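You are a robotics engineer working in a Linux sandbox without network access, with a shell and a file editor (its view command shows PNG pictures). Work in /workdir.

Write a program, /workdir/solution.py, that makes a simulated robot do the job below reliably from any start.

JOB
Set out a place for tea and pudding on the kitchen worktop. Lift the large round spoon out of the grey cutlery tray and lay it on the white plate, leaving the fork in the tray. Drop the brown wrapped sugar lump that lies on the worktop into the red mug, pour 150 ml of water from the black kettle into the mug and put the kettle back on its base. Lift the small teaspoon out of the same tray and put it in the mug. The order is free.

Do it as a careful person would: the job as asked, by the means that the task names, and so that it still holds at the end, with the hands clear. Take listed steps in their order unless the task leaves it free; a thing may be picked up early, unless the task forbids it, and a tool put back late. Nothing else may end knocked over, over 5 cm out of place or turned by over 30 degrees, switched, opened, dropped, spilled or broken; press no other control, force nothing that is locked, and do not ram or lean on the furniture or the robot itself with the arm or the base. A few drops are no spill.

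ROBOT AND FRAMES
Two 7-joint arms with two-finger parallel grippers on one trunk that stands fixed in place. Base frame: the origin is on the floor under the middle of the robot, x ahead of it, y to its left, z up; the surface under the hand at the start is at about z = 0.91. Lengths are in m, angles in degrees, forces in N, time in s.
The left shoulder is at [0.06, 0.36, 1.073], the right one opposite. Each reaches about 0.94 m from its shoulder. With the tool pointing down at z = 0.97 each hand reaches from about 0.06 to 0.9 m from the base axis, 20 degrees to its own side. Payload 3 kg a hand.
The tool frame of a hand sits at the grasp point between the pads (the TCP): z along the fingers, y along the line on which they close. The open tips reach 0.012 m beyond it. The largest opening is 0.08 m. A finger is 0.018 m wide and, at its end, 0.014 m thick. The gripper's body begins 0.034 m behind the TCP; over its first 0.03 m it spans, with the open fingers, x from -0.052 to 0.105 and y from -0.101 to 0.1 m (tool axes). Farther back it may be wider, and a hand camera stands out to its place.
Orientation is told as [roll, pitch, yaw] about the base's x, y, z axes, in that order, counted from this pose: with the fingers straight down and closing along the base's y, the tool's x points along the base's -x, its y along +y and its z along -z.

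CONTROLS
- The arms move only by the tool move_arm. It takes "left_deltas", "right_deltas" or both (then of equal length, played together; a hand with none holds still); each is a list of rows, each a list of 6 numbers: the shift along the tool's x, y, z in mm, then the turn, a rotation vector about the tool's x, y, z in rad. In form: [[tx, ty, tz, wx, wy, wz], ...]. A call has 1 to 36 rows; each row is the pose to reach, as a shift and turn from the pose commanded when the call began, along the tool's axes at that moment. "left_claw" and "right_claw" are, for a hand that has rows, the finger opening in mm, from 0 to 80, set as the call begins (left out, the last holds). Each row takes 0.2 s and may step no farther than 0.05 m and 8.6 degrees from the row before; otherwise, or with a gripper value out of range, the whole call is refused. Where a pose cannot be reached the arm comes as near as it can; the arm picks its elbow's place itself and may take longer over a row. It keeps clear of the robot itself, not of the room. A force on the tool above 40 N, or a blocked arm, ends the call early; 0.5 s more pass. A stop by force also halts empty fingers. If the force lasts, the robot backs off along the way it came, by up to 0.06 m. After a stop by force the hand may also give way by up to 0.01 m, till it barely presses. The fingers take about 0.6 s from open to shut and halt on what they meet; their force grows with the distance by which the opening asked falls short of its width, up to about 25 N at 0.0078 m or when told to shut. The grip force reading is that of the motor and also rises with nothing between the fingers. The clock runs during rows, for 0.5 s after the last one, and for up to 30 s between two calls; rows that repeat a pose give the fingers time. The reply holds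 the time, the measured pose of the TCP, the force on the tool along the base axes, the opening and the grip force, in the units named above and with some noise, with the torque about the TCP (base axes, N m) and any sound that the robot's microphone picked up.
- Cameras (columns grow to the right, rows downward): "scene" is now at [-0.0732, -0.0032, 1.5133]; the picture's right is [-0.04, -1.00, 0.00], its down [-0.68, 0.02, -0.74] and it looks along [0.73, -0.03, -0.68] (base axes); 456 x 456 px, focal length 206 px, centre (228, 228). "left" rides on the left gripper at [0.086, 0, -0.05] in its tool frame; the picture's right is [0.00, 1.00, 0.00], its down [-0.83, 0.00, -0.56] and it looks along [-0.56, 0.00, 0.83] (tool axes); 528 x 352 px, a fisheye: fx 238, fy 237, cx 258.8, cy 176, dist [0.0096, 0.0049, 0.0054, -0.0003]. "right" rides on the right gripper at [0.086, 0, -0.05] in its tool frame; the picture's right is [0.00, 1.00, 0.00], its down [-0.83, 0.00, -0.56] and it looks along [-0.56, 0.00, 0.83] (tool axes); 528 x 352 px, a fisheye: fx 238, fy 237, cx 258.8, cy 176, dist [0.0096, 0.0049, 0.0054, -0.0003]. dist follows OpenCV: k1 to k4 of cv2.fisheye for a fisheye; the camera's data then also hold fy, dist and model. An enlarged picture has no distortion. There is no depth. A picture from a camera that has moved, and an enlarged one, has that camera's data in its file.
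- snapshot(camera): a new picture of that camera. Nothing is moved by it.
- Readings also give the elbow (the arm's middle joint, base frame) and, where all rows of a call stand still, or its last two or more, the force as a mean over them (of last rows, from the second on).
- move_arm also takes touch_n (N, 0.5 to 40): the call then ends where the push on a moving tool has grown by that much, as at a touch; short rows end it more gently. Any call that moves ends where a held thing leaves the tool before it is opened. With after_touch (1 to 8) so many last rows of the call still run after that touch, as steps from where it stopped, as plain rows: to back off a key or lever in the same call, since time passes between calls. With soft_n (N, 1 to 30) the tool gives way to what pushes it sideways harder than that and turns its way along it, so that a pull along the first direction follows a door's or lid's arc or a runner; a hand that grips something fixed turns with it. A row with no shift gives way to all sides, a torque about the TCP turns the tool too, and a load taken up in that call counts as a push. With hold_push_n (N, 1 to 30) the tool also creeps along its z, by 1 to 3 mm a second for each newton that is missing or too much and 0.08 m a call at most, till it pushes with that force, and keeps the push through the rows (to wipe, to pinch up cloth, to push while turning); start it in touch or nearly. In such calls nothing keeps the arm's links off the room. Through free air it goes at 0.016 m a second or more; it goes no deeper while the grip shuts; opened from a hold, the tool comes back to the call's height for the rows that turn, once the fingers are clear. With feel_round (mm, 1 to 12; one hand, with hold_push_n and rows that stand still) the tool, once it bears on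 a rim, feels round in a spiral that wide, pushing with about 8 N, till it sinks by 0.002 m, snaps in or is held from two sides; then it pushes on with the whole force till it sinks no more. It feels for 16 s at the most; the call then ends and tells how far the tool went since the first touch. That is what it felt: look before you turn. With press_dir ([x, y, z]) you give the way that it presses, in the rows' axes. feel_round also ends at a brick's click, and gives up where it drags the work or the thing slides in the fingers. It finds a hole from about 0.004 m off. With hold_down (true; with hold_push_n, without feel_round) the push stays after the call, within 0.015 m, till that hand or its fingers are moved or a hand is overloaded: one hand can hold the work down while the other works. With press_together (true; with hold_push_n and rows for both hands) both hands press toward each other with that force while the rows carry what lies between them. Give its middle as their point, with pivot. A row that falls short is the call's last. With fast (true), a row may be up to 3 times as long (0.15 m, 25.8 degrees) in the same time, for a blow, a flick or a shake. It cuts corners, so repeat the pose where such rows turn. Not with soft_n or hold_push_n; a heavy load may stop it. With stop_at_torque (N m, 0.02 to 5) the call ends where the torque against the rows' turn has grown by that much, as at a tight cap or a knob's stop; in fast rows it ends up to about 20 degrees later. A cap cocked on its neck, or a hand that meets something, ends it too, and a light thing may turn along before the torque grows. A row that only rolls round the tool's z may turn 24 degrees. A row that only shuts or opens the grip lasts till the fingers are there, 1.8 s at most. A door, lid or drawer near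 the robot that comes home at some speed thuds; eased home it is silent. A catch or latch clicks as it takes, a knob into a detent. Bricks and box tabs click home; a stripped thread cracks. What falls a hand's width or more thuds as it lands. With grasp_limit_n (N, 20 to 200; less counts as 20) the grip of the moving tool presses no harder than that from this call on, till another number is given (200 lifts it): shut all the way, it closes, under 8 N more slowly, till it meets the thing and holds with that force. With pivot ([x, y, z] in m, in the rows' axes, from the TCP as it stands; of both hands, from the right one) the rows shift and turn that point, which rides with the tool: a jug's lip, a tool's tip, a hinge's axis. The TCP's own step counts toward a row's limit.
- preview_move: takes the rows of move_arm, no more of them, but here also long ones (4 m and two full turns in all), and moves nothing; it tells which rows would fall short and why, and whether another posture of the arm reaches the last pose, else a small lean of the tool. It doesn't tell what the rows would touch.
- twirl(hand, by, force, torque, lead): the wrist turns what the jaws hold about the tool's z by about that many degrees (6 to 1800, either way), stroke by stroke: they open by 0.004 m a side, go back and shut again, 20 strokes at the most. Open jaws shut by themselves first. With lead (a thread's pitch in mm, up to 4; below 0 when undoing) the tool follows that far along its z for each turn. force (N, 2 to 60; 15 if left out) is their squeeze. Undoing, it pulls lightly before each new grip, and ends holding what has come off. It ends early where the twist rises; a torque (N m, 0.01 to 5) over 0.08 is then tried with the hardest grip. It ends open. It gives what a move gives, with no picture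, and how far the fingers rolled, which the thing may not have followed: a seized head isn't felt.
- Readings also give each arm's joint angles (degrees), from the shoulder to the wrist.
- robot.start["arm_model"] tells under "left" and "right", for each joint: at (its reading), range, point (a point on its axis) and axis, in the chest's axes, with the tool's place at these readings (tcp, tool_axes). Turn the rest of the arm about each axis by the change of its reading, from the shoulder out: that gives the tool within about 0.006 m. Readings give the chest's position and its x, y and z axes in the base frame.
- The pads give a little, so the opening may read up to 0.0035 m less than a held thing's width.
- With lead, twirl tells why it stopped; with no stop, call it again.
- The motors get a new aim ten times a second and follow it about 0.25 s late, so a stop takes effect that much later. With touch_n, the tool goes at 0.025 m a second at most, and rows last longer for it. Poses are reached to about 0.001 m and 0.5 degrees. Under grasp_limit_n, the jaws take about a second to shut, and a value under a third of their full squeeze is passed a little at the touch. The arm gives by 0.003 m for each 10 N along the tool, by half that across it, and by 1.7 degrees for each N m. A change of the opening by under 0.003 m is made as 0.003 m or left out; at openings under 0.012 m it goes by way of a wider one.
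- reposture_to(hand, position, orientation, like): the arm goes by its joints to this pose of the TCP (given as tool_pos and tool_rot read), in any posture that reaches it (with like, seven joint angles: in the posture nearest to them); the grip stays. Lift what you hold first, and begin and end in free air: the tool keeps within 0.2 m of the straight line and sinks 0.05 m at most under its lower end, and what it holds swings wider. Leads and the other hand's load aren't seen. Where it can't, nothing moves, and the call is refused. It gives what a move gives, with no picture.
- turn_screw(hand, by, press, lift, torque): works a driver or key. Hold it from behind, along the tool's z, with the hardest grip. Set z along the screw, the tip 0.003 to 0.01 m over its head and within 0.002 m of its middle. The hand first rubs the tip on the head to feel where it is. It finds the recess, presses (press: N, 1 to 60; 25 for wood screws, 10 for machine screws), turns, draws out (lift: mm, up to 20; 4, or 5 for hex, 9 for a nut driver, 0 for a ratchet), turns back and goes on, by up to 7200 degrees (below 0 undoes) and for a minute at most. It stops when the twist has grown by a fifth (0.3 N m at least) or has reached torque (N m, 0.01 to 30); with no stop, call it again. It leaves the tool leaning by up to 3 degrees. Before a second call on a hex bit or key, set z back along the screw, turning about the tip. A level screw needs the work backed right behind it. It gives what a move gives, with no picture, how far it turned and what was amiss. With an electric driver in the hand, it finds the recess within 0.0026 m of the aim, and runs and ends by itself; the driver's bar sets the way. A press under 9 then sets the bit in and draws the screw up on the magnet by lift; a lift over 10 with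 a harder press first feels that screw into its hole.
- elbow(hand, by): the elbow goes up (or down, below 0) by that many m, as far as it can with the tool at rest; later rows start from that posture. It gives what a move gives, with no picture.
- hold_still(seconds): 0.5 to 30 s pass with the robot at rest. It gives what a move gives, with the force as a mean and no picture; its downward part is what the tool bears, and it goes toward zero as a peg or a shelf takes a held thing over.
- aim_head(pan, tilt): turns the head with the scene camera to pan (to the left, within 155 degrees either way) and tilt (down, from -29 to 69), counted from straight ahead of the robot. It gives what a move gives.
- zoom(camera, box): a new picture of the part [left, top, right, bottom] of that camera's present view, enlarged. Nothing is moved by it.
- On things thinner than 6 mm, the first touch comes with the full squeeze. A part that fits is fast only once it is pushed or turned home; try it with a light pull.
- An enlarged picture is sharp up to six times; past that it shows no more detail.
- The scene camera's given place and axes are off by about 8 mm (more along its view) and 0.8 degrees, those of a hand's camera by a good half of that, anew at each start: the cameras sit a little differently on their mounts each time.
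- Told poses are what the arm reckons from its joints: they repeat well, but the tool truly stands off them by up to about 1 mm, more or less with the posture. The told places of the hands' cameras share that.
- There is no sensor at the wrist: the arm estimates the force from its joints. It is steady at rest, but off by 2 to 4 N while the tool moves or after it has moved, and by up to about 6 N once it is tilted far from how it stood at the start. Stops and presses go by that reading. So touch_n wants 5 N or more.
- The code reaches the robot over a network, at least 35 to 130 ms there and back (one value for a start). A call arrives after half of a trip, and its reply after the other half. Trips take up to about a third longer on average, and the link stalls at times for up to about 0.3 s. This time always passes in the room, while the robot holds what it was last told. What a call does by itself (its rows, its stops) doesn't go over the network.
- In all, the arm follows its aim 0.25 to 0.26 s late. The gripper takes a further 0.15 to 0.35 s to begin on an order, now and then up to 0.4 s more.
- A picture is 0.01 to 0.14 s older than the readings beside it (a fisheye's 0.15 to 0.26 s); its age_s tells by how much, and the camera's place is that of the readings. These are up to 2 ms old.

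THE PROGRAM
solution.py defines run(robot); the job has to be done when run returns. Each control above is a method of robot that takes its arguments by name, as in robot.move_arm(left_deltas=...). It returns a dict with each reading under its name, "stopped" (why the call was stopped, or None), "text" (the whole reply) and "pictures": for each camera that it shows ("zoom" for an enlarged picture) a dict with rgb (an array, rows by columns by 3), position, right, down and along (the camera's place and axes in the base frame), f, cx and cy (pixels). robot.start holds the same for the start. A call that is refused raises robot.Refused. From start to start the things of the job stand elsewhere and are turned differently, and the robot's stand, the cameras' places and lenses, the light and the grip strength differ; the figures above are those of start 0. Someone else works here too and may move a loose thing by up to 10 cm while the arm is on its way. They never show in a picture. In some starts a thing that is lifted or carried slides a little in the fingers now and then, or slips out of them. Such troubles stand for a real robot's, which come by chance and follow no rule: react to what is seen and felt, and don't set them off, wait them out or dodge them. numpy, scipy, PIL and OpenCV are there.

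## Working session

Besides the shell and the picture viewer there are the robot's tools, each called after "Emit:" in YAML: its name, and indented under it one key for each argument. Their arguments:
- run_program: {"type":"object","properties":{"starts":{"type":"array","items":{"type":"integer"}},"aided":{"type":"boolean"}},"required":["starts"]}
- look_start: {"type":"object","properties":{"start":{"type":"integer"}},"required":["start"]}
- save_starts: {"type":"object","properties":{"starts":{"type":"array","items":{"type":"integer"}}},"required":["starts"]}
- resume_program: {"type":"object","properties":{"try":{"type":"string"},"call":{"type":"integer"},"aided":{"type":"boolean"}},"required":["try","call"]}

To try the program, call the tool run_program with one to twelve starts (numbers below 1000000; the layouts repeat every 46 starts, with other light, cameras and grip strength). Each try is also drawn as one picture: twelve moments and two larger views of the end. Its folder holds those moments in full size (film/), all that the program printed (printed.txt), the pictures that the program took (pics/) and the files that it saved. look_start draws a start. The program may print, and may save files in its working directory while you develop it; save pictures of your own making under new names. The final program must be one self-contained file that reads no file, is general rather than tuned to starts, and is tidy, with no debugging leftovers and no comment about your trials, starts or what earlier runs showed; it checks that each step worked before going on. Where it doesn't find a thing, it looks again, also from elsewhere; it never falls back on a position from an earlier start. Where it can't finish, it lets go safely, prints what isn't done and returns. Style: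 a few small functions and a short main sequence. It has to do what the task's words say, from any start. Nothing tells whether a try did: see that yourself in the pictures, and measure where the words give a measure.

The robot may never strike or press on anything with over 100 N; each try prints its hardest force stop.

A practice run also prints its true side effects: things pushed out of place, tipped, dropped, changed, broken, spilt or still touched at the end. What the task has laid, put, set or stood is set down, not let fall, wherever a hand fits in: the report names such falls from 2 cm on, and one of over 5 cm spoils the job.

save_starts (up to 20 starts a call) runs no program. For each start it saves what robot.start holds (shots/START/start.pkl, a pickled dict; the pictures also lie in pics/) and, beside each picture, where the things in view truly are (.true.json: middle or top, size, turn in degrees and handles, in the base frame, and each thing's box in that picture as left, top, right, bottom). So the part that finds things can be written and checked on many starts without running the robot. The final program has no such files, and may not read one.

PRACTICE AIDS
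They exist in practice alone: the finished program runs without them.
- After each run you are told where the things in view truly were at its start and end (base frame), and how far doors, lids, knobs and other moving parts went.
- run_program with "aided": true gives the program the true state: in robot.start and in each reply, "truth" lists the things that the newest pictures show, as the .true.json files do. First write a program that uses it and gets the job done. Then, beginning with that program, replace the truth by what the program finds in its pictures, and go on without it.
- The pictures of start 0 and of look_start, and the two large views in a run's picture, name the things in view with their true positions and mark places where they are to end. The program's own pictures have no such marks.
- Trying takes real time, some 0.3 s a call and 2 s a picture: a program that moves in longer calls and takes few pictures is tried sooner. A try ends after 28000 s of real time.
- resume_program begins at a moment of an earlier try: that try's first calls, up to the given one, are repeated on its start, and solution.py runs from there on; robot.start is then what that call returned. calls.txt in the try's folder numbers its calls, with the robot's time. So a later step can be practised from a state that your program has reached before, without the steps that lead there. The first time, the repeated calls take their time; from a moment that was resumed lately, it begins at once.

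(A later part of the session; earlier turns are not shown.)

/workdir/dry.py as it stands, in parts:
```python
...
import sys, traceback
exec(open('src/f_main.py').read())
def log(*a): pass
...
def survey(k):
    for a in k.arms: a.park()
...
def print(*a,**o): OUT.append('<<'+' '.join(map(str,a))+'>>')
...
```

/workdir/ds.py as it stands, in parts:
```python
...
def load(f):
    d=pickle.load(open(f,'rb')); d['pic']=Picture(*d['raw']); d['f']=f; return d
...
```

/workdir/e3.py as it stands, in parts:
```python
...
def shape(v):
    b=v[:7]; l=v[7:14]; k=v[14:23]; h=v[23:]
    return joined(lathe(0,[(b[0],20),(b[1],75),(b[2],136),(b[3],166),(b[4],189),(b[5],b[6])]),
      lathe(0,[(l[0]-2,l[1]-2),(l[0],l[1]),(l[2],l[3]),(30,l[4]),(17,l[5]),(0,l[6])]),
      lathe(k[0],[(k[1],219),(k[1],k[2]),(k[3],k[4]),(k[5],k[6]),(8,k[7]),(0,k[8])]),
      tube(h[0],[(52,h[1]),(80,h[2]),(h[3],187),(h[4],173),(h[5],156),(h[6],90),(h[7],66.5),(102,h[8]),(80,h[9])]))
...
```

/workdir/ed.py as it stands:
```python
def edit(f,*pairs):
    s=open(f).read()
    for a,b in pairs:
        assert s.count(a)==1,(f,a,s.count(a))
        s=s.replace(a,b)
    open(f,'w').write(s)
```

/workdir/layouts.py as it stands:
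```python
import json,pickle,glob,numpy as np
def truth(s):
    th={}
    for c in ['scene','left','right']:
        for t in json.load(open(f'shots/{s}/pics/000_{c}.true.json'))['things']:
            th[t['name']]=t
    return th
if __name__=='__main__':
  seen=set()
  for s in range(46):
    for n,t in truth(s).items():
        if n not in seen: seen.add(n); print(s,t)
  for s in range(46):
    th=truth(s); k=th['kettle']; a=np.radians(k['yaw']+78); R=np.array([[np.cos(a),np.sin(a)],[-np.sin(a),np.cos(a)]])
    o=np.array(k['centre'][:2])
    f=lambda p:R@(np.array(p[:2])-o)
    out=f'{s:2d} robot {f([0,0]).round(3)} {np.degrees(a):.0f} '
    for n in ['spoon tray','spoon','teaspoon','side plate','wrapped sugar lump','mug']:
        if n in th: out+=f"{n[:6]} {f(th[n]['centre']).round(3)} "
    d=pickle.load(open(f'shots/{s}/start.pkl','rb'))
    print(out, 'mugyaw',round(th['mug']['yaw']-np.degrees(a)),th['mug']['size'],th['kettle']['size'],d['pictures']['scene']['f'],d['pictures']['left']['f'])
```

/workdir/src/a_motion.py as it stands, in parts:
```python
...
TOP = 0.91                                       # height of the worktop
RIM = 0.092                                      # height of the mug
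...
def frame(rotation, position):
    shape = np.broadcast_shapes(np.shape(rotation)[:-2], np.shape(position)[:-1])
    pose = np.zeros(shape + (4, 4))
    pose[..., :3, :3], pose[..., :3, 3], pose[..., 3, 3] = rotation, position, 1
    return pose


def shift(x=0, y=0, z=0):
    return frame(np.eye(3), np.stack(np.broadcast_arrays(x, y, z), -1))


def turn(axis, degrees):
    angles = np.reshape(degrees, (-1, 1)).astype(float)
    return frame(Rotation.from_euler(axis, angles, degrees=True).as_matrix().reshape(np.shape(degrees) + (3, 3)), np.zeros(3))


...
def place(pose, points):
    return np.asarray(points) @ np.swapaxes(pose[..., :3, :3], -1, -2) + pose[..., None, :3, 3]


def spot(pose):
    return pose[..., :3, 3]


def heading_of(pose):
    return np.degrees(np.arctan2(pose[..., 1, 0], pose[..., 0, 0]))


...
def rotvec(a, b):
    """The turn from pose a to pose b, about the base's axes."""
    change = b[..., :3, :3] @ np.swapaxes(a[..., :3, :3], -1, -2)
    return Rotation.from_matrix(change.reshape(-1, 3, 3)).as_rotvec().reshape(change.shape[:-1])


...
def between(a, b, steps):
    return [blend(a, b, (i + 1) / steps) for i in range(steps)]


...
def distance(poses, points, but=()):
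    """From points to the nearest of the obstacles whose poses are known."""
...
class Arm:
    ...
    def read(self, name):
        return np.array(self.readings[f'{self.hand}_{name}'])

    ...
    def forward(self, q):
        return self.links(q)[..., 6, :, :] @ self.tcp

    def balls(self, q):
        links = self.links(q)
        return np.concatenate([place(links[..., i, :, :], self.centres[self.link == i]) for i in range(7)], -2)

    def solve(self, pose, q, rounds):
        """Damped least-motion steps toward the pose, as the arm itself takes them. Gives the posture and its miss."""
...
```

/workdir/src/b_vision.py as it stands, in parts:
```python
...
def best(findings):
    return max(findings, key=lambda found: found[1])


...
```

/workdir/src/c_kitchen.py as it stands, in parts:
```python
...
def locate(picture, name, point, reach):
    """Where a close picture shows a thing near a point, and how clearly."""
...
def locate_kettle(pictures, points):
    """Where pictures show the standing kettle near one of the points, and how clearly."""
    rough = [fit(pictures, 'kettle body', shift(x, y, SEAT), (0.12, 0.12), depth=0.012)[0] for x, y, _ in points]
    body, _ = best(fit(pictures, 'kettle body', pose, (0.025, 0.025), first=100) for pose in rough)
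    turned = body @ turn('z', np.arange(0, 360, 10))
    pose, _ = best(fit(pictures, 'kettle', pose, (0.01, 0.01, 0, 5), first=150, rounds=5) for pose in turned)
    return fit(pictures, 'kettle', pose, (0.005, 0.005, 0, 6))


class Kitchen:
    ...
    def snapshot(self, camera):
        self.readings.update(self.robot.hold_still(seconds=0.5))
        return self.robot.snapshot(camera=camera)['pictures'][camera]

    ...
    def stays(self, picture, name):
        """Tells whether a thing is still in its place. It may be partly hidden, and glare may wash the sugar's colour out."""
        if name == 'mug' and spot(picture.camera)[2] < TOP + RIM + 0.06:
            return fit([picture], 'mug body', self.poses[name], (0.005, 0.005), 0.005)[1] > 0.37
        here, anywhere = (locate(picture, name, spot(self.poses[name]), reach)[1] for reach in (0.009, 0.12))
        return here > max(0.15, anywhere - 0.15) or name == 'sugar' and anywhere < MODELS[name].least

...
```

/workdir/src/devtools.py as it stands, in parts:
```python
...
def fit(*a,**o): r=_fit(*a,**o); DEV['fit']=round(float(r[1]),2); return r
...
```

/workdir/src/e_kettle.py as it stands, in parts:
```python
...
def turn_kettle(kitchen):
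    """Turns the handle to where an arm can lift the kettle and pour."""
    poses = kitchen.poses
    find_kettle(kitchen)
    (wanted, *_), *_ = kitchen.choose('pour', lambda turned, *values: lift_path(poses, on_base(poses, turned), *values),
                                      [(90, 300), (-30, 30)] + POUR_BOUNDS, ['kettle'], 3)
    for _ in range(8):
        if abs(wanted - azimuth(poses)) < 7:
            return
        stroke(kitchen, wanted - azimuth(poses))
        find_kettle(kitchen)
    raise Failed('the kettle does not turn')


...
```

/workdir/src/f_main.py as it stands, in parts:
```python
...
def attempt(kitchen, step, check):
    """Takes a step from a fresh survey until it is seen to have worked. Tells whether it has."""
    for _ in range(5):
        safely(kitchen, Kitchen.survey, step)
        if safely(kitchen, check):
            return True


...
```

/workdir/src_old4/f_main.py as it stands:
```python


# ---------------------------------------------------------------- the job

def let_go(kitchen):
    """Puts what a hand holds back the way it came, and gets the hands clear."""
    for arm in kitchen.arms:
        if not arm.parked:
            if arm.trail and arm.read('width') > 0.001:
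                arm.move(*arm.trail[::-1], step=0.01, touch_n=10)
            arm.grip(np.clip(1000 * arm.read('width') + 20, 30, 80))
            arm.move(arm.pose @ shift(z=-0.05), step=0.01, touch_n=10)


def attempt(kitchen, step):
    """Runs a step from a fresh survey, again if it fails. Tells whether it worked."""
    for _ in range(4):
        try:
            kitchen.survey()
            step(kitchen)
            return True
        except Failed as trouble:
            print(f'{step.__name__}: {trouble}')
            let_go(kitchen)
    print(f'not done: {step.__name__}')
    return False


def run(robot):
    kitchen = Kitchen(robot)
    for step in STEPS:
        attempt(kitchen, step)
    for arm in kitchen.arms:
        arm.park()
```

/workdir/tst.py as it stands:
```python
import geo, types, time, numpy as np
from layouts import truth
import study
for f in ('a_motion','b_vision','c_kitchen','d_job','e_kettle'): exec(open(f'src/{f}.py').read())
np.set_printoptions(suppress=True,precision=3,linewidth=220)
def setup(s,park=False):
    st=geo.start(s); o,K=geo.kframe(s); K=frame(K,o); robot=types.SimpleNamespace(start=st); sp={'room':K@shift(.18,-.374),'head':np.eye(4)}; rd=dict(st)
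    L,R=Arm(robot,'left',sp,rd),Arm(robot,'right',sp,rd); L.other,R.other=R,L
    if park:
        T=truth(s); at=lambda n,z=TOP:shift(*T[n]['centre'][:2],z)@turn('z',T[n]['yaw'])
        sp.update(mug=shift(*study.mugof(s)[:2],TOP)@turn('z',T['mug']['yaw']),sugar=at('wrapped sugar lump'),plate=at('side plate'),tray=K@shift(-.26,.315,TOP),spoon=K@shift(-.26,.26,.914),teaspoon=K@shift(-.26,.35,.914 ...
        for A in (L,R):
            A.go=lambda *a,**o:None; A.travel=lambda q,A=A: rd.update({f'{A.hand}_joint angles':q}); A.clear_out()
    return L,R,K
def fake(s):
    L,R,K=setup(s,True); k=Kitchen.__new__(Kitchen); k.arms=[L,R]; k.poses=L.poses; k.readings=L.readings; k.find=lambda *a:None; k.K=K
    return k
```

```bash
cat /tmp/bash_jobs.1000/f5173dd34e87/stdout /tmp/bash_jobs.1000/f5173dd34e87/stderr
```

```text
1
168
[0.647, 3.014, 3.496, 8.645, 0.649, 2.88, 0.802, 12.935]
runs/037_start42/d196_view.pkl [0.66, 2.05, 1.51, 7.62, 0.66, 1.96, 1.49, 14.35] 0.67
runs/038_start31/d232_view.pkl [0.6, 9.22, 3.48, 7.75, 0.6, 9.2, 3.47, 11.5] 0.62
runs/038_start31/d259_view.pkl [0.58, 5.13, 73.38, 8.15, 0.58, 9.76, 3.91, 6.88] 0.6
runs/038_start31/d317_view.pkl [0.58, 6.32, 3.57, 8.49, 0.58, 6.33, 3.58, 10.49] 0.6
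runs/038_start31/d350_view.pkl [0.6, 8.46, 3.6, 6.15, 0.6, 7.92, 3.5, 7.97] 0.63
runs/043_start25/d258_view.pkl [0.56, 13.3, 179.01, 4.51, 0.62, 3.14, 0.53, 12.42] 0.62
runs/053_start38/d064_view.pkl [0.59, 11.17, 17.43, 8.69, 0.62, 3.34, 0.37, 17.32] 0.62
runs/053_start38/d094_view.pkl [0.58, 11.3, 18.93, 9.12, 0.62, 3.16, 0.27, 17.06] 0.63
runs/053_start38/d135_view.pkl [0.6, 8.47, 170.77, 7.96, 0.64, 3.74, 1.04, 14.1] 0.64

real	16m20.153s
user	32m3.192s
sys	0m7.698s
```

```bash
cd /workdir; PYTHONPATH=. python3 - <<'E'
from ed import edit
edit('src/c_kitchen.py',("""    turned = body @ turn('z', np.arange(0, 360, 10))
    pose, _ = best(fit(pictures, 'kettle', pose, (0.01, 0.01, 0, 5), first=150, rounds=5) for pose in turned)
    return fit(pictures, 'kettle', pose, (0.005, 0.005, 0, 6))
""","""    turned = [fit(pictures, 'kettle', pose, (0.025, 0.025, 0, 5), first=200, rounds=7) for pose in body @ turn('z', np.arange(0, 360, 10))]
    likeliest = sorted(turned, key=lambda found: found[1])[-5:]
    return best(fit(pictures, 'kettle', pose, (0.008, 0.008, 0, 6), first=200, rounds=14) for pose, _ in likeliest)
"""),("""        here, anywhere = (locate(picture, name, spot(self.poses[name]), reach)[1] for reach in (0.009, 0.12))
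""","""        slack = 0.016 if name == 'sugar' else 0.009
        here, anywhere = (locate(picture, name, spot(self.poses[name]), reach)[1] for reach in (slack, 0.12))
"""))
edit('src/f_main.py',("for _ in range(5):","for _ in range(8):"))
E
awk '{c=$4; s=(c=="move_arm")?"m":(c=="reposture_to")?"R":(c=="hold_still")?"":(c=="snapshot")?"["$1"]":(c=="zoom")?"Z":c; printf "%s",s} END {print ""}' runs/050_start263/calls.txt; ls runs/050_start263/film
```

```text
[2][4][6]mRmR[12][14]ZRR[19]Rmm[24]m[27]mmm[32]mmmmR[39]RR[43]RR[47]RRRRmmmmmmRRmmmmmmRRRRR[72]RRRR[78]RR[82]ZRRRmmmm[92]m[95]mm[99][101]Zmmm[107][109]Zmmm[115][117]Zmmm[123][125]Zmmm[131][133]Zmmm[139][141]Zmmm[147][149]Zmmm[155][157]Zmmm[163][165]ZmRmm[172]m[175]mm[179]mmmRR[186]RR[190]RRR[195]ZRR[200]Rmm[205]m[208]mmm[213]mmmR[219]RR[223]ZRRR[229]RRRRmm[237]m[240]mmmm[246]mmmmmmR[255]RR[259]ZRR[264]RRRRmm[272]m[275]mmR[280]R[283]ZRR[288]RRRRRmmmmmmR[302]Rmm[307]m[310]mmmm[316]mmmmRRRRRRR[329]RRR[334]ZR[338]Rmm[343]m[346]mmm[351]mmmmRR[359]RR[363]ZRR[368]Rmm[373]m[376]mmmm[382]mmmmmRRRR[393]RR
00_0s.png
01_29s.png
02_54s.png
03_104s.png
04_153s.png
05_212s.png
06_267s.png
07_373s.png
08_482s.png
09_612s.png
10_658s.png
11_730s.png
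```

```bash
cd /workdir; sed -n 240,256p runs/050_start263/calls.txt; ls runs/050_start263/pics | grep png | sed -n 30,52p | tr '\n' ' '; python3 - <<'E'
import cv2,numpy as np,glob,json
fs=['runs/050_start263/film/08_482s.png']+[f for f in sorted(glob.glob('runs/050_start263/pics/*.png'))][-22:-16]
print(fs)
ims=[cv2.resize(cv2.imread(f),(528,352)) for f in fs[:6]]
cv2.imwrite('mine/i1.png',np.vstack([np.hstack(ims[:3]),np.hstack(ims[3:])]))
E
```

```text
240 421.9 s snapshot
241 428.0 s move_arm
242 428.8 s move_arm
243 430.4 s move_arm
244 437.7 s move_arm
245 438.8 s hold_still
246 438.9 s snapshot
247 443.6 s move_arm
248 451.2 s move_arm
249 459.9 s move_arm
250 468.4 s move_arm
251 469.8 s move_arm
252 472.4 s move_arm
253 475.6 s reposture_to
254 476.7 s hold_still
255 476.8 s snapshot
256 479.2 s reposture_to
141_right.png 142_zoom.png 148_right.png 150_right.png 151_zoom.png 157_right.png 159_right.png 160_zoom.png 166_right.png 168_right.png 169_zoom.png 175_right.png 177_right.png 178_zoom.png 184_right.png 186_right.png 187_zoom.png 192_right.png 195_right.png 196_zoom.png 202_right.png 206_right.png 210_right.png ['runs/050_start263/film/08_482s.png', 'runs/050_start263/pics/321_scene.png', 'runs/050_start263/pics/322_zoom.png', 'runs/050_start263/pics/326_left.png', 'runs/050_start263/pics/341_right.png', 'runs/050_start263/pics/346_right.png', 'runs/050_start263/pics/349_right.png']
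```

```bash
cd /workdir; ls runs/050_start263/pics | grep png | tr '\n' ' '; python3 - <<'E'
import cv2,numpy as np,glob,json
fs=sorted(glob.glob('runs/050_start263/pics/*.png'))
i=[k for k,f in enumerate(fs) if 'scene' in f]
print([fs[k] for k in i])
E
```

```text
000_left.png 000_right.png 000_scene.png 002_left.png 004_right.png 006_scene.png 013_scene.png 015_scene.png 016_zoom.png 021_right.png 027_right.png 031_right.png 038_right.png 046_right.png 052_right.png 057_right.png 089_left.png 096_right.png 101_scene.png 102_zoom.png 113_right.png 116_right.png 121_right.png 123_right.png 124_zoom.png 130_right.png 132_right.png 133_zoom.png 139_right.png 141_right.png 142_zoom.png 148_right.png 150_right.png 151_zoom.png 157_right.png 159_right.png 160_zoom.png 166_right.png 168_right.png 169_zoom.png 175_right.png 177_right.png 178_zoom.png 184_right.png 186_right.png 187_zoom.png 192_right.png 195_right.png 196_zoom.png 202_right.png 206_right.png 210_right.png 218_right.png 222_right.png 227_scene.png 228_zoom.png 232_right.png 237_right.png 240_right.png 246_right.png 252_right.png 257_scene.png 258_zoom.png 263_left.png 272_right.png 275_right.png 282_right.png 292_right.png 296_scene.png 297_zoom.png 301_left.png 309_right.png 313_right.png 318_right.png 321_scene.png 322_zoom.png 326_left.png 341_right.png 346_right.png 349_right.png 356_right.png 370_right.png 375_scene.png 376_zoom.png 379_right.png 384_right.png 387_right.png 392_right.png 401_right.png 405_scene.png 406_zoom.png 410_left.png 415_left.png 418_left.png 425_left.png 436_right.png ['runs/050_start263/pics/000_scene.png', 'runs/050_start263/pics/006_scene.png', 'runs/050_start263/pics/013_scene.png', 'runs/050_start263/pics/015_scene.png', 'runs/050_start263/pics/101_scene.png', 'runs/050_start263/pics/227_scene.png',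 'runs/050_start263/pics/257_scene.png', 'runs/050_start263/pics/296_scene.png', 'runs/050_start263/pics/321_scene.png', 'runs/050_start263/pics/375_scene.png', 'runs/050_start263/pics/405_scene.png']
```

```bash
cd /workdir; python3 - <<'E'
import cv2,numpy as np,glob,json
P='runs/050_start263/'
fs=[P+'pics/'+n+'.png' for n in ('263_left','275_right','282_right','292_right','297_zoom','301_left')]
ims=[cv2.resize(np.uint8(255*(cv2.imread(f)/255)**.65),(528,352)) for f in fs[:6]]
cv2.imwrite('mine/i1.png',np.vstack([np.hstack(ims[:3]),np.hstack(ims[3:])]))
for f in fs: 
    d=json.load(open(f[:-3]+'json')); print(f,np.round(d['position'],3),np.round(d['along'],2))
E
```

```text
runs/050_start263/pics/263_left.png [0.549 0.23  1.123] [ 0.1   0.1  -0.99]
runs/050_start263/pics/275_right.png [0.567 0.267 1.025] [-0.33 -0.   -0.94]
runs/050_start263/pics/282_right.png [ 0.576 -0.198  1.147] [-0.54  0.17 -0.82]
runs/050_start263/pics/292_right.png [ 0.522 -0.181  1.198] [-0.09  0.11 -0.99]
runs/050_start263/pics/297_zoom.png [-7.200e-02 -1.000e-03  1.516e+00] [ 0.76 -0.01 -0.65]
runs/050_start263/pics/301_left.png [0.548 0.267 1.142] [ 0.14 -0.03 -0.99]
```

View /workdir/mine/i1.png

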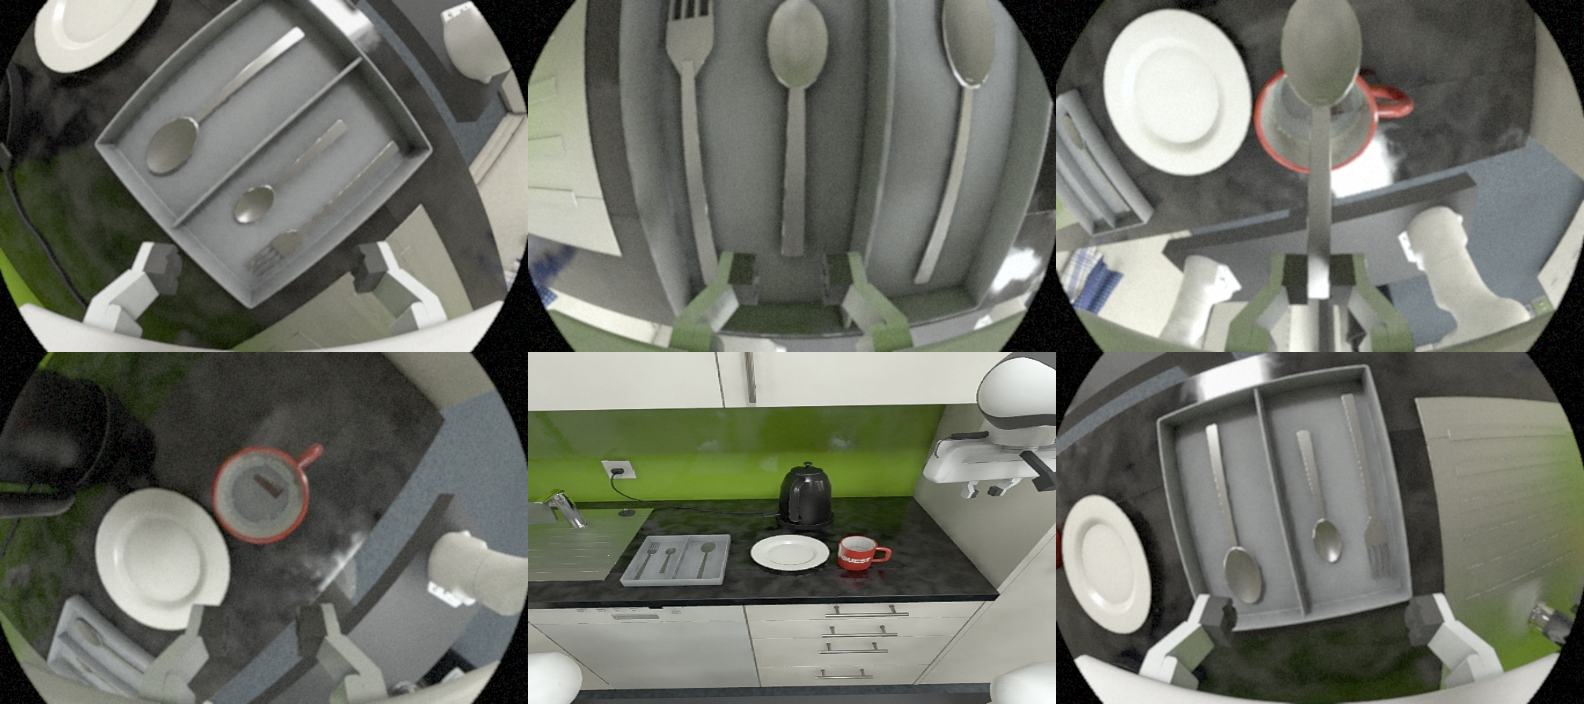

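```bash
cd /workdir; cat > solution.py <<'E'
import pickle
def run(robot):
    s=robot.start
    print(s.get('text'))
    print({k:v for k,v in s.items() if k not in ('pictures','text','arm_model')})
    r=robot.hold_still(seconds=1); print(r['text'])
    robot.snapshot(camera='scene'); robot.snapshot(camera='left'); robot.snapshot(camera='right')
E
```

```text
(no output)
```

Emit:
resume_program:
  try: "050_start263"
  call: 247

```text
start 263: the program ran to its end; ended at 446 s after 4 calls; force stops 0; side effects: mug was pushed out of place; cutlery is still touched; picture: runs/054_start263/film.png
truly, at the start (base frame, m): spoon middle [0.55, 0.175, 0.917], turned 0.0 degrees; side plate middle [0.574, -0.031, 0.921], turned 174.0 degrees; wrapped sugar lump middle [0.428, -0.262, 0.916], turned 179.0 degrees; mug middle [0.657, -0.323, 0.956], turned -100.0 degrees; kettle middle [0.816, -0.114, 1.03], turned -78.0 degrees; teaspoon middle [0.55, 0.265, 0.917], turned 0.0 degrees; spoon tray middle [0.55, 0.23, 0.925], turned 90.0 degrees; fork middle [0.55, 0.315, 0.917], turned 0.0 degrees; kettle lid middle [0.811, -0.089, 1.136], turned to -0.0 degrees (shut 0.0, open 82.0)
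truly, at the end (base frame, m): spoon middle [0.55, 0.175, 0.917], turned 0.0 degrees; side plate middle [0.574, -0.031, 0.921], turned 174.0 degrees; wrapped sugar lump middle [0.524, -0.198, 0.952], turned 177.0 degrees; mug middle [0.521, -0.198, 0.956], turned -102.0 degrees; kettle middle [0.778, -0.074, 1.03], turned 161.0 degrees; teaspoon middle [0.506, -0.179, 1.074], turned -17.0 degrees; kettle lid middle [0.802, -0.082, 1.136], turned to -0.0 degrees (shut 0.0, open 82.0); cutlery drawer middle [0.598, -0.19, 0.797], slid to 0.0 (shut 0.0, open 0.42); kettle base middle [0.81, -0.085, 0.921], turned -78.0 degrees; kettle switch middle [0.785, 0.022, 0.948], turned to 0.0 degrees (shut 0.0, open 14.0)
truly, parts that move: kettle lid turns from 0 (shut) to 82 (open) degrees: -0 at the start, -0 to -0 on the way, -0 at the end; kettle switch turns from 0 (shut) to 14 (open) degrees: 0 at the start, 0 to 0 on the way, 0 at the end; cutlery drawer slides from 0 (shut) to 420 (open) mm: 0 at the start, 0 to 0 on the way, 0 at the end; portion drawer slides from 0 (shut) to 420 (open) mm: 0 at the start, 0 to 0 on the way, 0 at the end; tap lever turns from 0 (shut) to 28 (open) degrees: -0 at the start, -0 to -0 on the way, -0 at the end; dishwasher door turns from 0 (shut) to 89 (open) degrees: 0 at the start, 0 to 0 on the way, 0 at the end
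ght_gripper_force: 40.6
right_joint angles: [61.0, 18.0, -55.8, 97.7, 31.5, 117.2, -159.4]
right_elbow: [0.1882, -0.2689, 1.3589]
right joints allow a turn about the tool's z of: [330.0, -50.0]
the right forearm leant on something, up to 107 N
chest position: [-0.0, -0.0001, 1.0732]
chest axes: [[1.0, 0.0, 0.0001], [0.0, 1.0, 0.0], [-0.0001, 0.0, 1.0]]
head pan, tilt: [-0.5, 40.7]
stops so far: 1
stopped in row 14 (right hand): the arm was blocked; the commanded pose is now the measured one
{'stopped': 'stopped in row 14 (right hand): the arm was blocked; the commanded pose is now the measured one', 't': 443.6, 'left_tool_pos': [0.3433, 0.5484, 1.2808], 'left_tool_rot': [0.1, 0.1, 40.1], 'left_contact_force': [0.5, 0.9, 0.3], 'left_wrist_torque': [-0.03, 0.17, 0.17], 'left_width': 0.08, 'left_gripper_force': 0.1, 'left_joint angles': [-16.4, -37.8, -11.0, 122.2, -6.8, 95.2, 14.4], 'left_elbow': [-0.0689, 0.3378, 1.372], 'right_tool_pos': [0.4956, -0.1763, 1.1191], 'right_tool_rot': [-0.3, -47.2, 162.7], 'right_contact_force': [-2.0, -1.0, -1.9], 'right_wrist_torque': [0.09, 0.07, -0.24], 'right_width': 0.0086, 'right_gripper_force': 40.6, 'right_joint angles': [61.0, 18.0, -55.8, 97.7, 31.5, 117.2, -159.4], 'right_elbow': [0.1882, -0.2689, 1.3589], "right joints allow a turn about the tool's z of": [330.0, -50.0], 'the right forearm leant on something, up to 107 N': '', 'chest position': [-0.0, -0.0001, 1.0732], 'chest axes': [[1.0, 0.0, 0.0001], [0.0, 1.0, 0.0], [-0.0001, 0.0, 1.0]], 'head pan, tilt': [-0.5, 40.7], 'stops so far': 1, 'stopped in row 14 (right hand)': 'the arm was blocked; the commanded pose is now the measured one'}
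t: 445.2
left_tool_pos: [0.3433, 0.5484, 1.2808]
left_tool_rot: [0.1, 0.1, 40.1]
left_contact_force: [0.5, 0.9, 0.3]
left_mean force: [0.59, 0.94, 0.33]
left_wrist_torque: [-0.03, 0.19, 0.17]
left_width: 0.08
left_gripper_force: 0.0
left_joint angles: [-16.4, -37.8, -11.0, 122.2, -6.8, 95.2, 14.4]
left_elbow: [-0.0689, 0.3378, 1.372]
right_tool_pos: [0.4958, -0.1764, 1.1191]
right_tool_rot: [-0.3, -47.2, 162.7]
right_contact_force: [-1.9, -0.9, -2.0]
right_mean force: [-1.83, -0.92, -1.97]
right_wrist_torque: [0.09, 0.08, -0.23]
right_width: 0.0086
right_gripper_force: 41.5
right_joint angles: [61.0, 18.0, -55.8, 97.7, 31.5, 117.2, -159.4]
right_elbow: [0.1882, -0.2689, 1.3589]
chest position: [0.0001, -0.0001, 1.0732]
chest axes: [[1.0, 0.0, 0.0], [0.0, 1.0, 0.0], [0.0, 0.0, 1.0]]
head pan, tilt: [-0.5, 40.7]
stops so far: 1
```

```bash
cd /workdir; export OMP_NUM_THREADS=1 OPENBLAS_NUM_THREADS=1; cat dry.py | head -40; ls runs/054_start263 runs/054_start263/pics runs/054_start263/film; python3 - <<'E'
import cv2,numpy as np,glob
fs=sorted(glob.glob('runs/054_start263/pics/*.png'))[-3:]+sorted(glob.glob('runs/054_start263/film/*.png'))[-1:]
print(fs)
ims=[cv2.imread(f) for f in fs]
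ims=[cv2.resize(i,None,fx=min(790/i.shape[1],560/i.shape[0]),fy=min(790/i.shape[1],560/i.shape[0])) for i in ims]
ims=[np.pad(i,((0,561-i.shape[0]),(0,791-i.shape[1]),(0,0))) for i in ims]
cv2.imwrite('mine/i1.png',np.vstack([np.hstack(ims[:2]),np.hstack(ims[2:])]))
E
```

```text
exec(open('tst.py').read().split("if __name__")[0])
import sys, traceback
exec(open('src/f_main.py').read())
def log(*a): pass
class Fake:
    Refused=KeyError
    def __init__(s,k): s.k=k; s.n=0; s.dist=0; s.worst=1; s.w=0
    def put(s,A,q):
        P=A.forward(q); h=A.hand
        return {'stopped':None,f'{h}_joint angles':q,f'{h}_tool_pos':spot(P),f'{h}_tool_rot':Rotation.from_matrix((P@tool(0))[:3,:3]).as_euler('xyz',degrees=True)}
    def reposture_to(s,hand,position,orientation,like):
        A=s.k.arms[hand=='right']; s.n+=1; s.dist+=np.abs(A.q-like).max()
        s.worst=min(s.worst,A.clearance(np.linspace(A.q,like,20),A.load)[0].min()); return s.put(A,np.array(like))
    def move_arm(s,**a):
        h='left' if 'left_deltas' in a else 'right'; A=s.k.arms[h=='right']; q=A.q
        for d in a[h+'_deltas']:
            q,m=A.solve(A.pose@frame(Rotation.from_rotvec(d[3:]).as_matrix(),np.array(d[:3])/1000),q,5)
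            g=A.clearance(q,A.load,['kettle','mug'])[0]
            if g<0: g=(distance(A.poses,A.balls(q)[3:],['kettle','mug'])-A.radii[3:]).min() if g>-.02 else g
            if m>.003 or g<0:
                n=sys._getframe(3).f_code.co_name; BAD[n]=(round(max(BAD.get(n,(0,1))[0],float(m)),3),round(min(BAD.get(n,(0,1))[1],float(g)),3))
        if VERB and sys._getframe(3).f_code.co_name in ('aim','pour_water','serve','set_kettle_down'): _print(sys._getframe(3).f_code.co_name,len(a[h+'_deltas']),q.round(),'miss %.3f gap %.3f'%(m,g))
        r=s.put(A,q); r[h+'_contact_force']=[0,0,-12*(sys._getframe(3).f_code.co_name=='pour_water')]
        if h+'_claw' in a:
            c=a[h+'_claw']; r[h+'_width']=c/1000 if c else {'stroke':.022,'seize_kettle':0}.get(sys._getframe(2).f_code.co_name,.01)
        return r
def sees(k,p,name,near=None,reach=0): return True
Kitchen.sees=sees; Kitchen.stays=sees
class Pic:
    features={'brown':0,'red':0}; rgb=1
    def sample(s,f,p):
        if f==1: return np.ones(p.shape)
        r=np.ones(p.shape[:-1]); n=sys._getframe(1).f_code.co_name
        if n=='teaspoon_in_mug' and K_.tea is not None:
            i=int((K_.tea-heading_of(K_.poses['mug']))%360//2); r=np.roll(np.r_[np.zeros((6,3)),r[6:]],i-3,0)
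        return r
Kitchen.photo=lambda *a:Pic()
def survey(k):
    for a in k.arms: a.park()
Kitchen.survey=survey
runs/054_start263:
calls.txt
film
film.png
pics
printed.txt
solution.py

runs/054_start263/film:
00_0s.png
01_29s.png
02_48s.png
03_70s.png
04_112s.png
05_135s.png
06_173s.png
07_212s.png
08_267s.png
09_334s.png
10_393s.png
11_446s.png

runs/054_start263/pics:
288_scene.json
288_scene.png
289_left.json
289_left.png
290_right.json
290_right.png
['runs/054_start263/pics/288_scene.png', 'runs/054_start263/pics/289_left.png', 'runs/054_start263/pics/290_right.png', 'runs/054_start263/film/11_446s.png']
```

View /workdir/mine/i1.png

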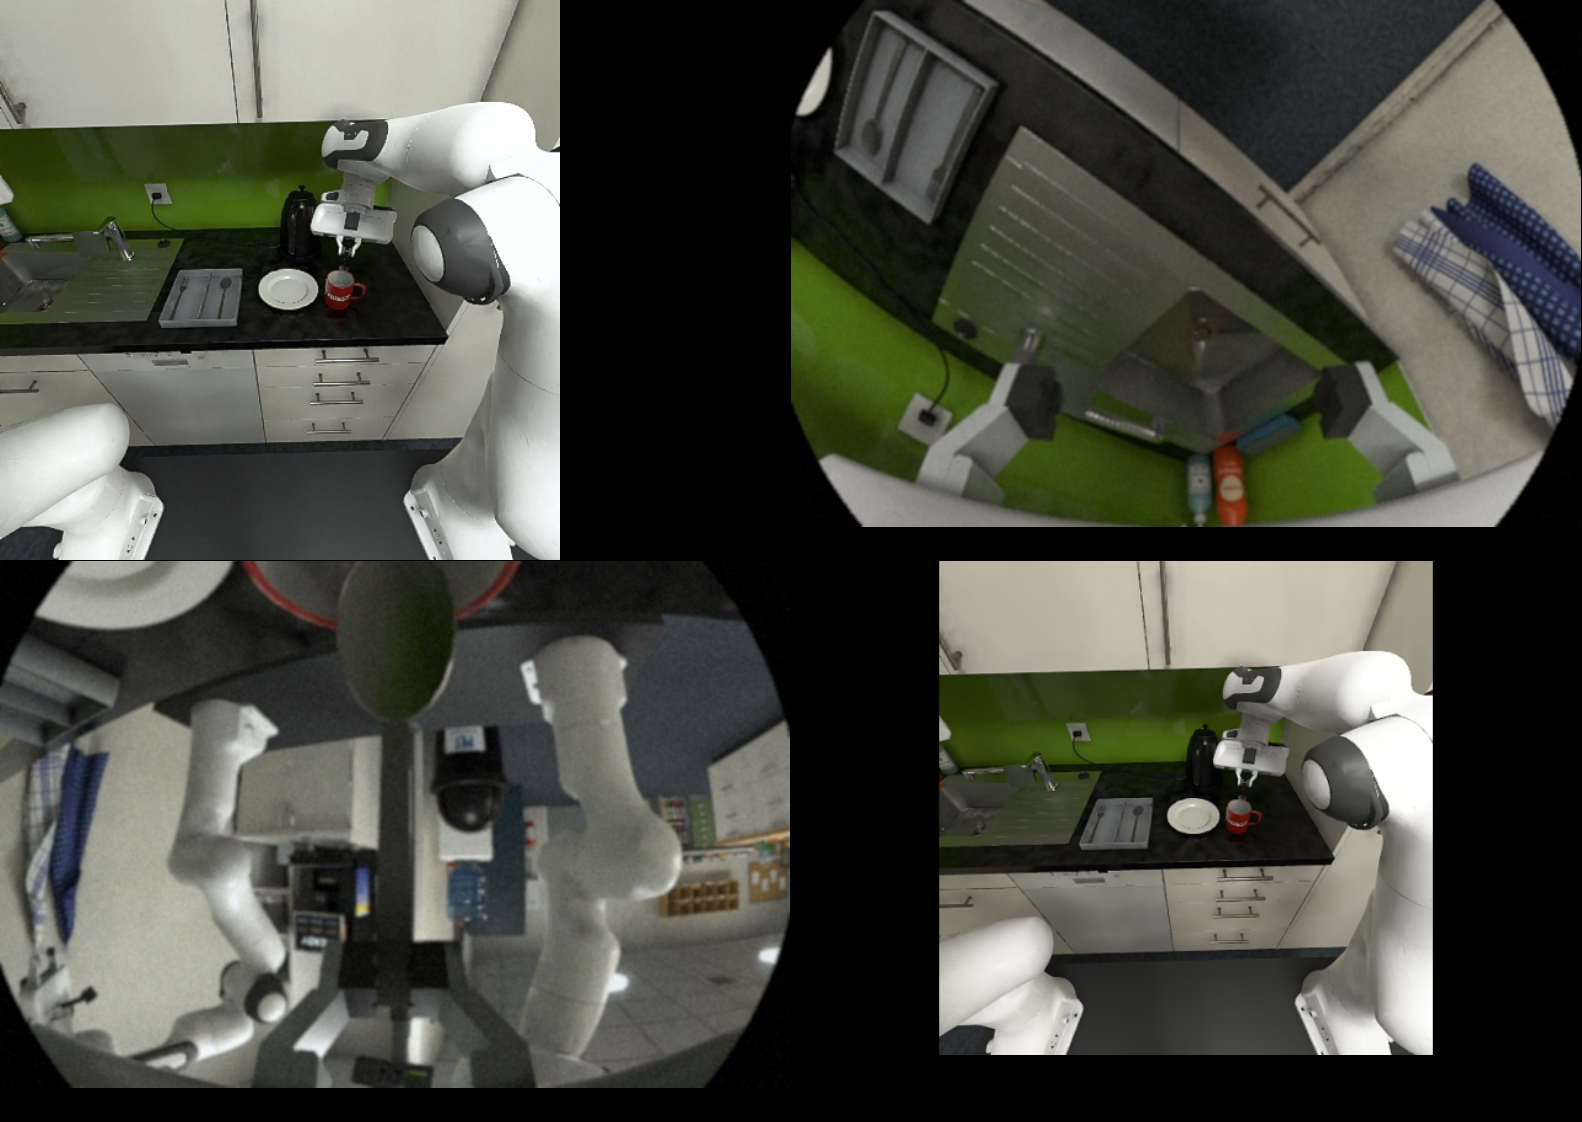

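```bash
cd /workdir; export OMP_NUM_THREADS=1 OPENBLAS_NUM_THREADS=1; sed -n 1,40p tst.py; ls shots | tr '\n' ' '
```

```text
import geo, types, time, numpy as np
from layouts import truth
import study
for f in ('a_motion','b_vision','c_kitchen','d_job','e_kettle'): exec(open(f'src/{f}.py').read())
np.set_printoptions(suppress=True,precision=3,linewidth=220)
def setup(s,park=False):
    st=geo.start(s); o,K=geo.kframe(s); K=frame(K,o); robot=types.SimpleNamespace(start=st); sp={'room':K@shift(.18,-.374),'head':np.eye(4)}; rd=dict(st)
    L,R=Arm(robot,'left',sp,rd),Arm(robot,'right',sp,rd); L.other,R.other=R,L
    if park:
        T=truth(s); at=lambda n,z=TOP:shift(*T[n]['centre'][:2],z)@turn('z',T[n]['yaw'])
        sp.update(mug=shift(*study.mugof(s)[:2],TOP)@turn('z',T['mug']['yaw']),sugar=at('wrapped sugar lump'),plate=at('side plate'),tray=K@shift(-.26,.315,TOP),spoon=K@shift(-.26,.26,.914),teaspoon=K@shift(-.26,.35,.914),kettle=K@shift(z=SEAT)@turn('z',-78),base=K@shift(z=SEAT))
        for A in (L,R):
            A.go=lambda *a,**o:None; A.travel=lambda q,A=A: rd.update({f'{A.hand}_joint angles':q}); A.clear_out()
    return L,R,K
def fake(s):
    L,R,K=setup(s,True); k=Kitchen.__new__(Kitchen); k.arms=[L,R]; k.poses=L.poses; k.readings=L.readings; k.find=lambda *a:None; k.K=K
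    return k
0 1 10 11 12 13 14 15 16 17 18 19 2 20 21 22 23 24 25 26 27 28 29 3 30 31 32 33 34 35 36 37 38 39 4 40 41 42 43 44 45 5 6 7 8 9 
```

```bash
cd /workdir; export OMP_NUM_THREADS=1 OPENBLAS_NUM_THREADS=1; cat > k5.py <<'E'
exec(open('tst.py').read())
import pickle,glob,json
L,R,K=setup(263%46,True)
d=pickle.load(open(glob.glob('runs/053_start263/d*survey.pkl')[0],'rb')); print('true room',spot(R.poses['room']),heading_of(R.poses['room']),'est',spot(d['poses']['room']),heading_of(d['poses']['room']))
q=np.array([61.0, 18.0, -55.8, 97.7, 31.5, 117.2, -159.4]); print(spot(R.forward(q)),R.low,R.high)
B=R.balls(q); loc=place(inv(R.poses['room']),B)
for i in range(len(B)):
    if 3<=R.link[i]<=5 or i==len(B)-2: print(R.link[i],B[i],'room',loc[i],'r',R.radii[i],'gap %.3f'%(distance({'room':R.poses['room']},B[i][None])[0]-R.radii[i]))
# what the plan would predict from the view stop
c=json.load(open('runs/050_start263/pics/282_right.json')); print(c)
E
python3 k5.py; grep -n "choose carry the teaspoon" runs/0[45]*/log.txt | awk '{print $1,$8,$9,$10,$11,$12,$13,$14}' | tail -30
```

```text
true room [ 0.99  -0.459  0.   ] 0.0 est [ 0.99  -0.456  0.   ] -0.2806669768233527
[ 0.496 -0.176  1.119] [ -80.  -58. -164.    6. -164.  -33. -209.] [164.  99. 164. 174. 164. 179. 119.]
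3 [ 0.195 -0.322  1.373] room [-0.795  0.137  1.373] r 0.058 gap 0.177
3 [ 0.189 -0.269  1.359] room [-0.801  0.19   1.359] r 0.058 gap 0.222
3 [ 0.182 -0.216  1.345] room [-0.808  0.243  1.345] r 0.058 gap 0.265
4 [ 0.263 -0.245  1.419] room [-0.727  0.214  1.419] r 0.057 gap 0.195
4 [ 0.32  -0.243  1.401] room [-0.67   0.216  1.401] r 0.057 gap 0.172
4 [ 0.378 -0.241  1.383] room [-0.612  0.218  1.383] r 0.057 gap 0.162
4 [ 0.438 -0.186  1.379] room [-0.552  0.273  1.379] r 0.05 gap 0.147
4 [ 0.506 -0.16   1.365] room [-0.484  0.299  1.365] r 0.046 gap 0.084
4 [ 0.582 -0.163  1.34 ] room [-0.408  0.296  1.34 ] r 0.057 gap 0.007
5 [ 0.578 -0.235  1.32 ] room [-0.412  0.224  1.32 ] r 0.054 gap 0.025
5 [ 0.616 -0.231  1.297] room [-0.374  0.228  1.297] r 0.054 gap 0.027
5 [ 0.662 -0.229  1.28 ] room [-0.328  0.23   1.28 ] r 0.054 gap 0.041
5 [ 0.623 -0.216  1.243] room [-0.367  0.243  1.243] r 0.054 gap 0.079
6 [ 0.587 -0.205  1.207] room [-0.403  0.254  1.207] r 0.048 gap 0.126
{'position': [0.5759, -0.1984, 1.1474], 'right': [-0.3023, -0.9532, 0.0008], 'down': [-0.7844, 0.2493, 0.568], 'along': [-0.5416, 0.1712, -0.823], 'f': 238.0, 'cx': 258.8, 'cy': 176.0, 'fy': 237.0, 'dist': [0.0096, 0.0049, 0.0054, -0.0003], 'model': 'fisheye', 'age_s': 0.204}
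runs/043_start10/log.txt:95:[275 on left [1.53] [82.82, 72.81, 0.01, -0.08,
runs/043_start11/log.txt:105:[304 on left [1.56] [68.87, 74.31, 0.01, -0.04,
runs/043_start11/log.txt:119:[334 on left [1.56] [71.32, 74.45, 0.0, -0.09,
runs/043_start14/log.txt:96:[246 on right [1.52] [33.88, 70.0, -0.02, -0.07,
runs/043_start22/log.txt:99:[269 on right [1.51] [-38.26, 71.79, 0.03, 0.04,
runs/043_start25/log.txt:108:[314 on left [1.55] [40.94, 75.36, -0.0, -0.04,
runs/043_start7/log.txt:96:[271 on left [1.56] [64.31, 75.31, 0.01, -0.07,
runs/043_start8/log.txt:96:[283 on right [1.54] [27.26, 71.18, -0.0, 0.02,
runs/043_start8/log.txt:110:[317 on right [1.52] [30.85, 70.05, 0.01, -0.02,
runs/048_start18/log.txt:52:[123 on left [1.52] [62.95, 71.59, -0.0, 0.0,
runs/048_start19/log.txt:62:[152 on left [1.56] [60.77, 79.83, 0.01, -0.04,
runs/049_start11/log.txt:94:[264 on left [1.56] [67.52, 74.75, 0.01, -0.02,
runs/049_start14/log.txt:103:[276 on right [1.52] [23.41, 72.08, -0.03, -0.07,
runs/049_start15/log.txt:94:[247 on right [1.46] [32.82, 70.74, -0.04, 0.03,
runs/049_start16/log.txt:102:[302 on left [1.54] [171.09, 70.01, -0.04, 0.03,
runs/049_start18/log.txt:93:[255 on left [1.55] [54.68, 72.39, -0.0, -0.03,
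runs/049_start19/log.txt:95:[280 on left [1.54] [67.41, 73.24, 0.01, 0.01,
runs/049_start20/log.txt:97:[272 on left [1.53] [70.73, 72.55, -0.01, -0.06,
runs/049_start23/log.txt:96:[280 on left [1.54] [76.27, 73.53, -0.0, -0.07,
runs/053_start137/log.txt:113:[313 on left [1.44] [-152.02, 71.97, 0.11, -0.09,
runs/053_start137/log.txt:133:[359 on left [1.39] [-152.97, 74.21, 0.03, -0.12,
runs/053_start137/log.txt:147:[389 on left [1.41] [-174.37, 74.95, 0.04, -0.03,
runs/053_start137/log.txt:161:[417 on left [1.44] [-150.45, 72.64, 0.08, -0.09,
runs/053_start259/log.txt:103:[313 on right [1.45] [21.52, 70.03, -0.02, -0.03,
runs/053_start263/log.txt:95:[256 on right [1.42] [24.28, 70.97, 0.01, 0.02,
runs/053_start35/log.txt:93:[286 on left [1.53] [79.05, 72.51, -0.0, -0.12,
runs/053_start37/log.txt:112:[351 on left [1.54] [93.73, 72.07, 0.02, -0.09,
runs/053_start38/log.txt:119:[332 on right [1.51] [20.84, 70.06, -0.0, 0.07,
runs/053_start39/log.txt:97:[274 on left [1.53] [71.68, 73.24, -0.0, -0.1,
runs/053_start45/log.txt:98:[265 on left [1.43] [-173.41, 73.29, 0.1, -0.07,
```

```bash
cd /workdir; export OMP_NUM_THREADS=1 OPENBLAS_NUM_THREADS=1; cat >> k5.py <<'E'
print('-----')
NOM=frame(Rotation.from_matrix(np.transpose([(0,1,0),(-.8274,0,-.5616),(-.5616,0,.8274)])).as_matrix(),(.086,0,-.05))
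view=frame(Rotation.from_matrix(np.transpose([c['right'],c['down'],c['along']])).as_matrix(),c['position'])@inv(NOM)
now=R.forward(q); print(spot(view),spot(now),np.degrees(rotvec(view,now)))
qq=q
for p in between(now,view,20): qq=R.solve(p,qq,4)[0]
print('view q',qq)
mug=shift(.521,-.198,TOP)@turn('z',-17.4)
def tip(a,h,p): return mug@shift(a,0,h)@turn('y',p)@shift(-.067)
grasp=inv(tip(.075,RIM+.05,15))@view; print(spot(grasp),np.degrees(np.arcsin(grasp[0,2])))
room={'room':R.poses['room']}
last=view;n=0
for P in [tip(.03,RIM+.03,45),tip(.005,RIM+.02,70),tip(.01,.06,70),tip(.015,.022,70)]:
    P=P@grasp; size=int(np.ceil(max(np.linalg.norm(spot(P)-spot(last))/.012,np.degrees(np.linalg.norm(rotvec(last,P)))/4)))
    for p in between(last,P,size):
        n+=1; qq=R.solve(p,qq,4)[0]; g=distance(room,R.balls(qq))-R.radii
        print(n,spot(p),qq.round(),'gap %.3f'%g[3:].min(),g[3:].argmin()+3)
    last=P; print()
E
python3 k5.py | sed -n '/-----/,$p'
```

```text
-----
[ 0.494 -0.172  1.098] [ 0.496 -0.176  1.119] [14.347 44.541  0.234]
view q [  70.487  -19.512  -43.34   129.479  -14.21    65.987 -127.601]
[-0.05   0.016  0.016] 14.555553589053147
1 [ 0.493 -0.172  1.102] [  72.  -18.  -45.  127.  -10.   69. -130.] gap 0.077 17
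2 [ 0.492 -0.172  1.105] [  73.  -17.  -47.  125.   -7.   73. -133.] gap 0.063 17
3 [ 0.491 -0.171  1.109] [  74.  -15.  -49.  122.   -3.   76. -135.] gap 0.050 17
4 [ 0.49  -0.171  1.112] [  74.  -13.  -51.  120.    1.   80. -137.] gap 0.037 17
5 [ 0.489 -0.171  1.116] [  75.  -10.  -53.  117.    4.   84. -140.] gap 0.026 17
6 [ 0.488 -0.171  1.119] [  75.   -7.  -55.  115.    8.   88. -142.] gap 0.015 17
7 [ 0.487 -0.17   1.123] [  75.   -4.  -57.  112.   12.   92. -145.] gap 0.007 17
8 [ 0.487 -0.17   1.126] [  75.   -1.  -58.  109.   16.   97. -147.] gap 0.002 17

9 [ 0.489 -0.171  1.128] [  74.    4.  -60.  106.   20.  101. -151.] gap 0.000 17
10 [ 0.492 -0.172  1.13 ] [  71.    9.  -60.  103.   24.  107. -154.] gap 0.004 17
11 [ 0.495 -0.173  1.131] [  68.   14.  -60.  100.   28.  112. -156.] gap 0.011 17
12 [ 0.498 -0.174  1.133] [  65.   17.  -59.   97.   31.  117. -158.] gap 0.006 14
13 [ 0.501 -0.175  1.134] [  61.   21.  -58.   94.   34.  122. -160.] gap -0.009 14
14 [ 0.504 -0.176  1.136] [  58.   24.  -57.   90.   36.  127. -161.] gap -0.020 14
15 [ 0.507 -0.177  1.138] [  54.   27.  -56.   87.   38.  131. -161.] gap -0.024 14

16 [ 0.508 -0.177  1.127] [  54.   28.  -55.   88.   38.  130. -162.] gap -0.013 14
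17 [ 0.509 -0.177  1.117] [  54.   28.  -55.   89.   38.  129. -163.] gap -0.003 14
18 [ 0.51  -0.177  1.106] [  54.   29.  -55.   90.   38.  128. -164.] gap 0.008 14
19 [ 0.511 -0.178  1.096] [  54.   30.  -55.   91.   38.  127. -165.] gap 0.018 14
20 [ 0.512 -0.178  1.086] [  54.   30.  -55.   91.   38.  126. -165.] gap 0.029 14

21 [ 0.513 -0.178  1.076] [  54.   31.  -54.   92.   38.  125. -166.] gap 0.039 14
22 [ 0.514 -0.179  1.067] [  54.   32.  -54.   92.   39.  124. -167.] gap 0.049 14
23 [ 0.515 -0.179  1.057] [  53.   33.  -54.   93.   39.  124. -167.] gap 0.059 14
24 [ 0.517 -0.18   1.048] [  53.   33.  -54.   93.   39.  123. -168.] gap 0.069 14
```

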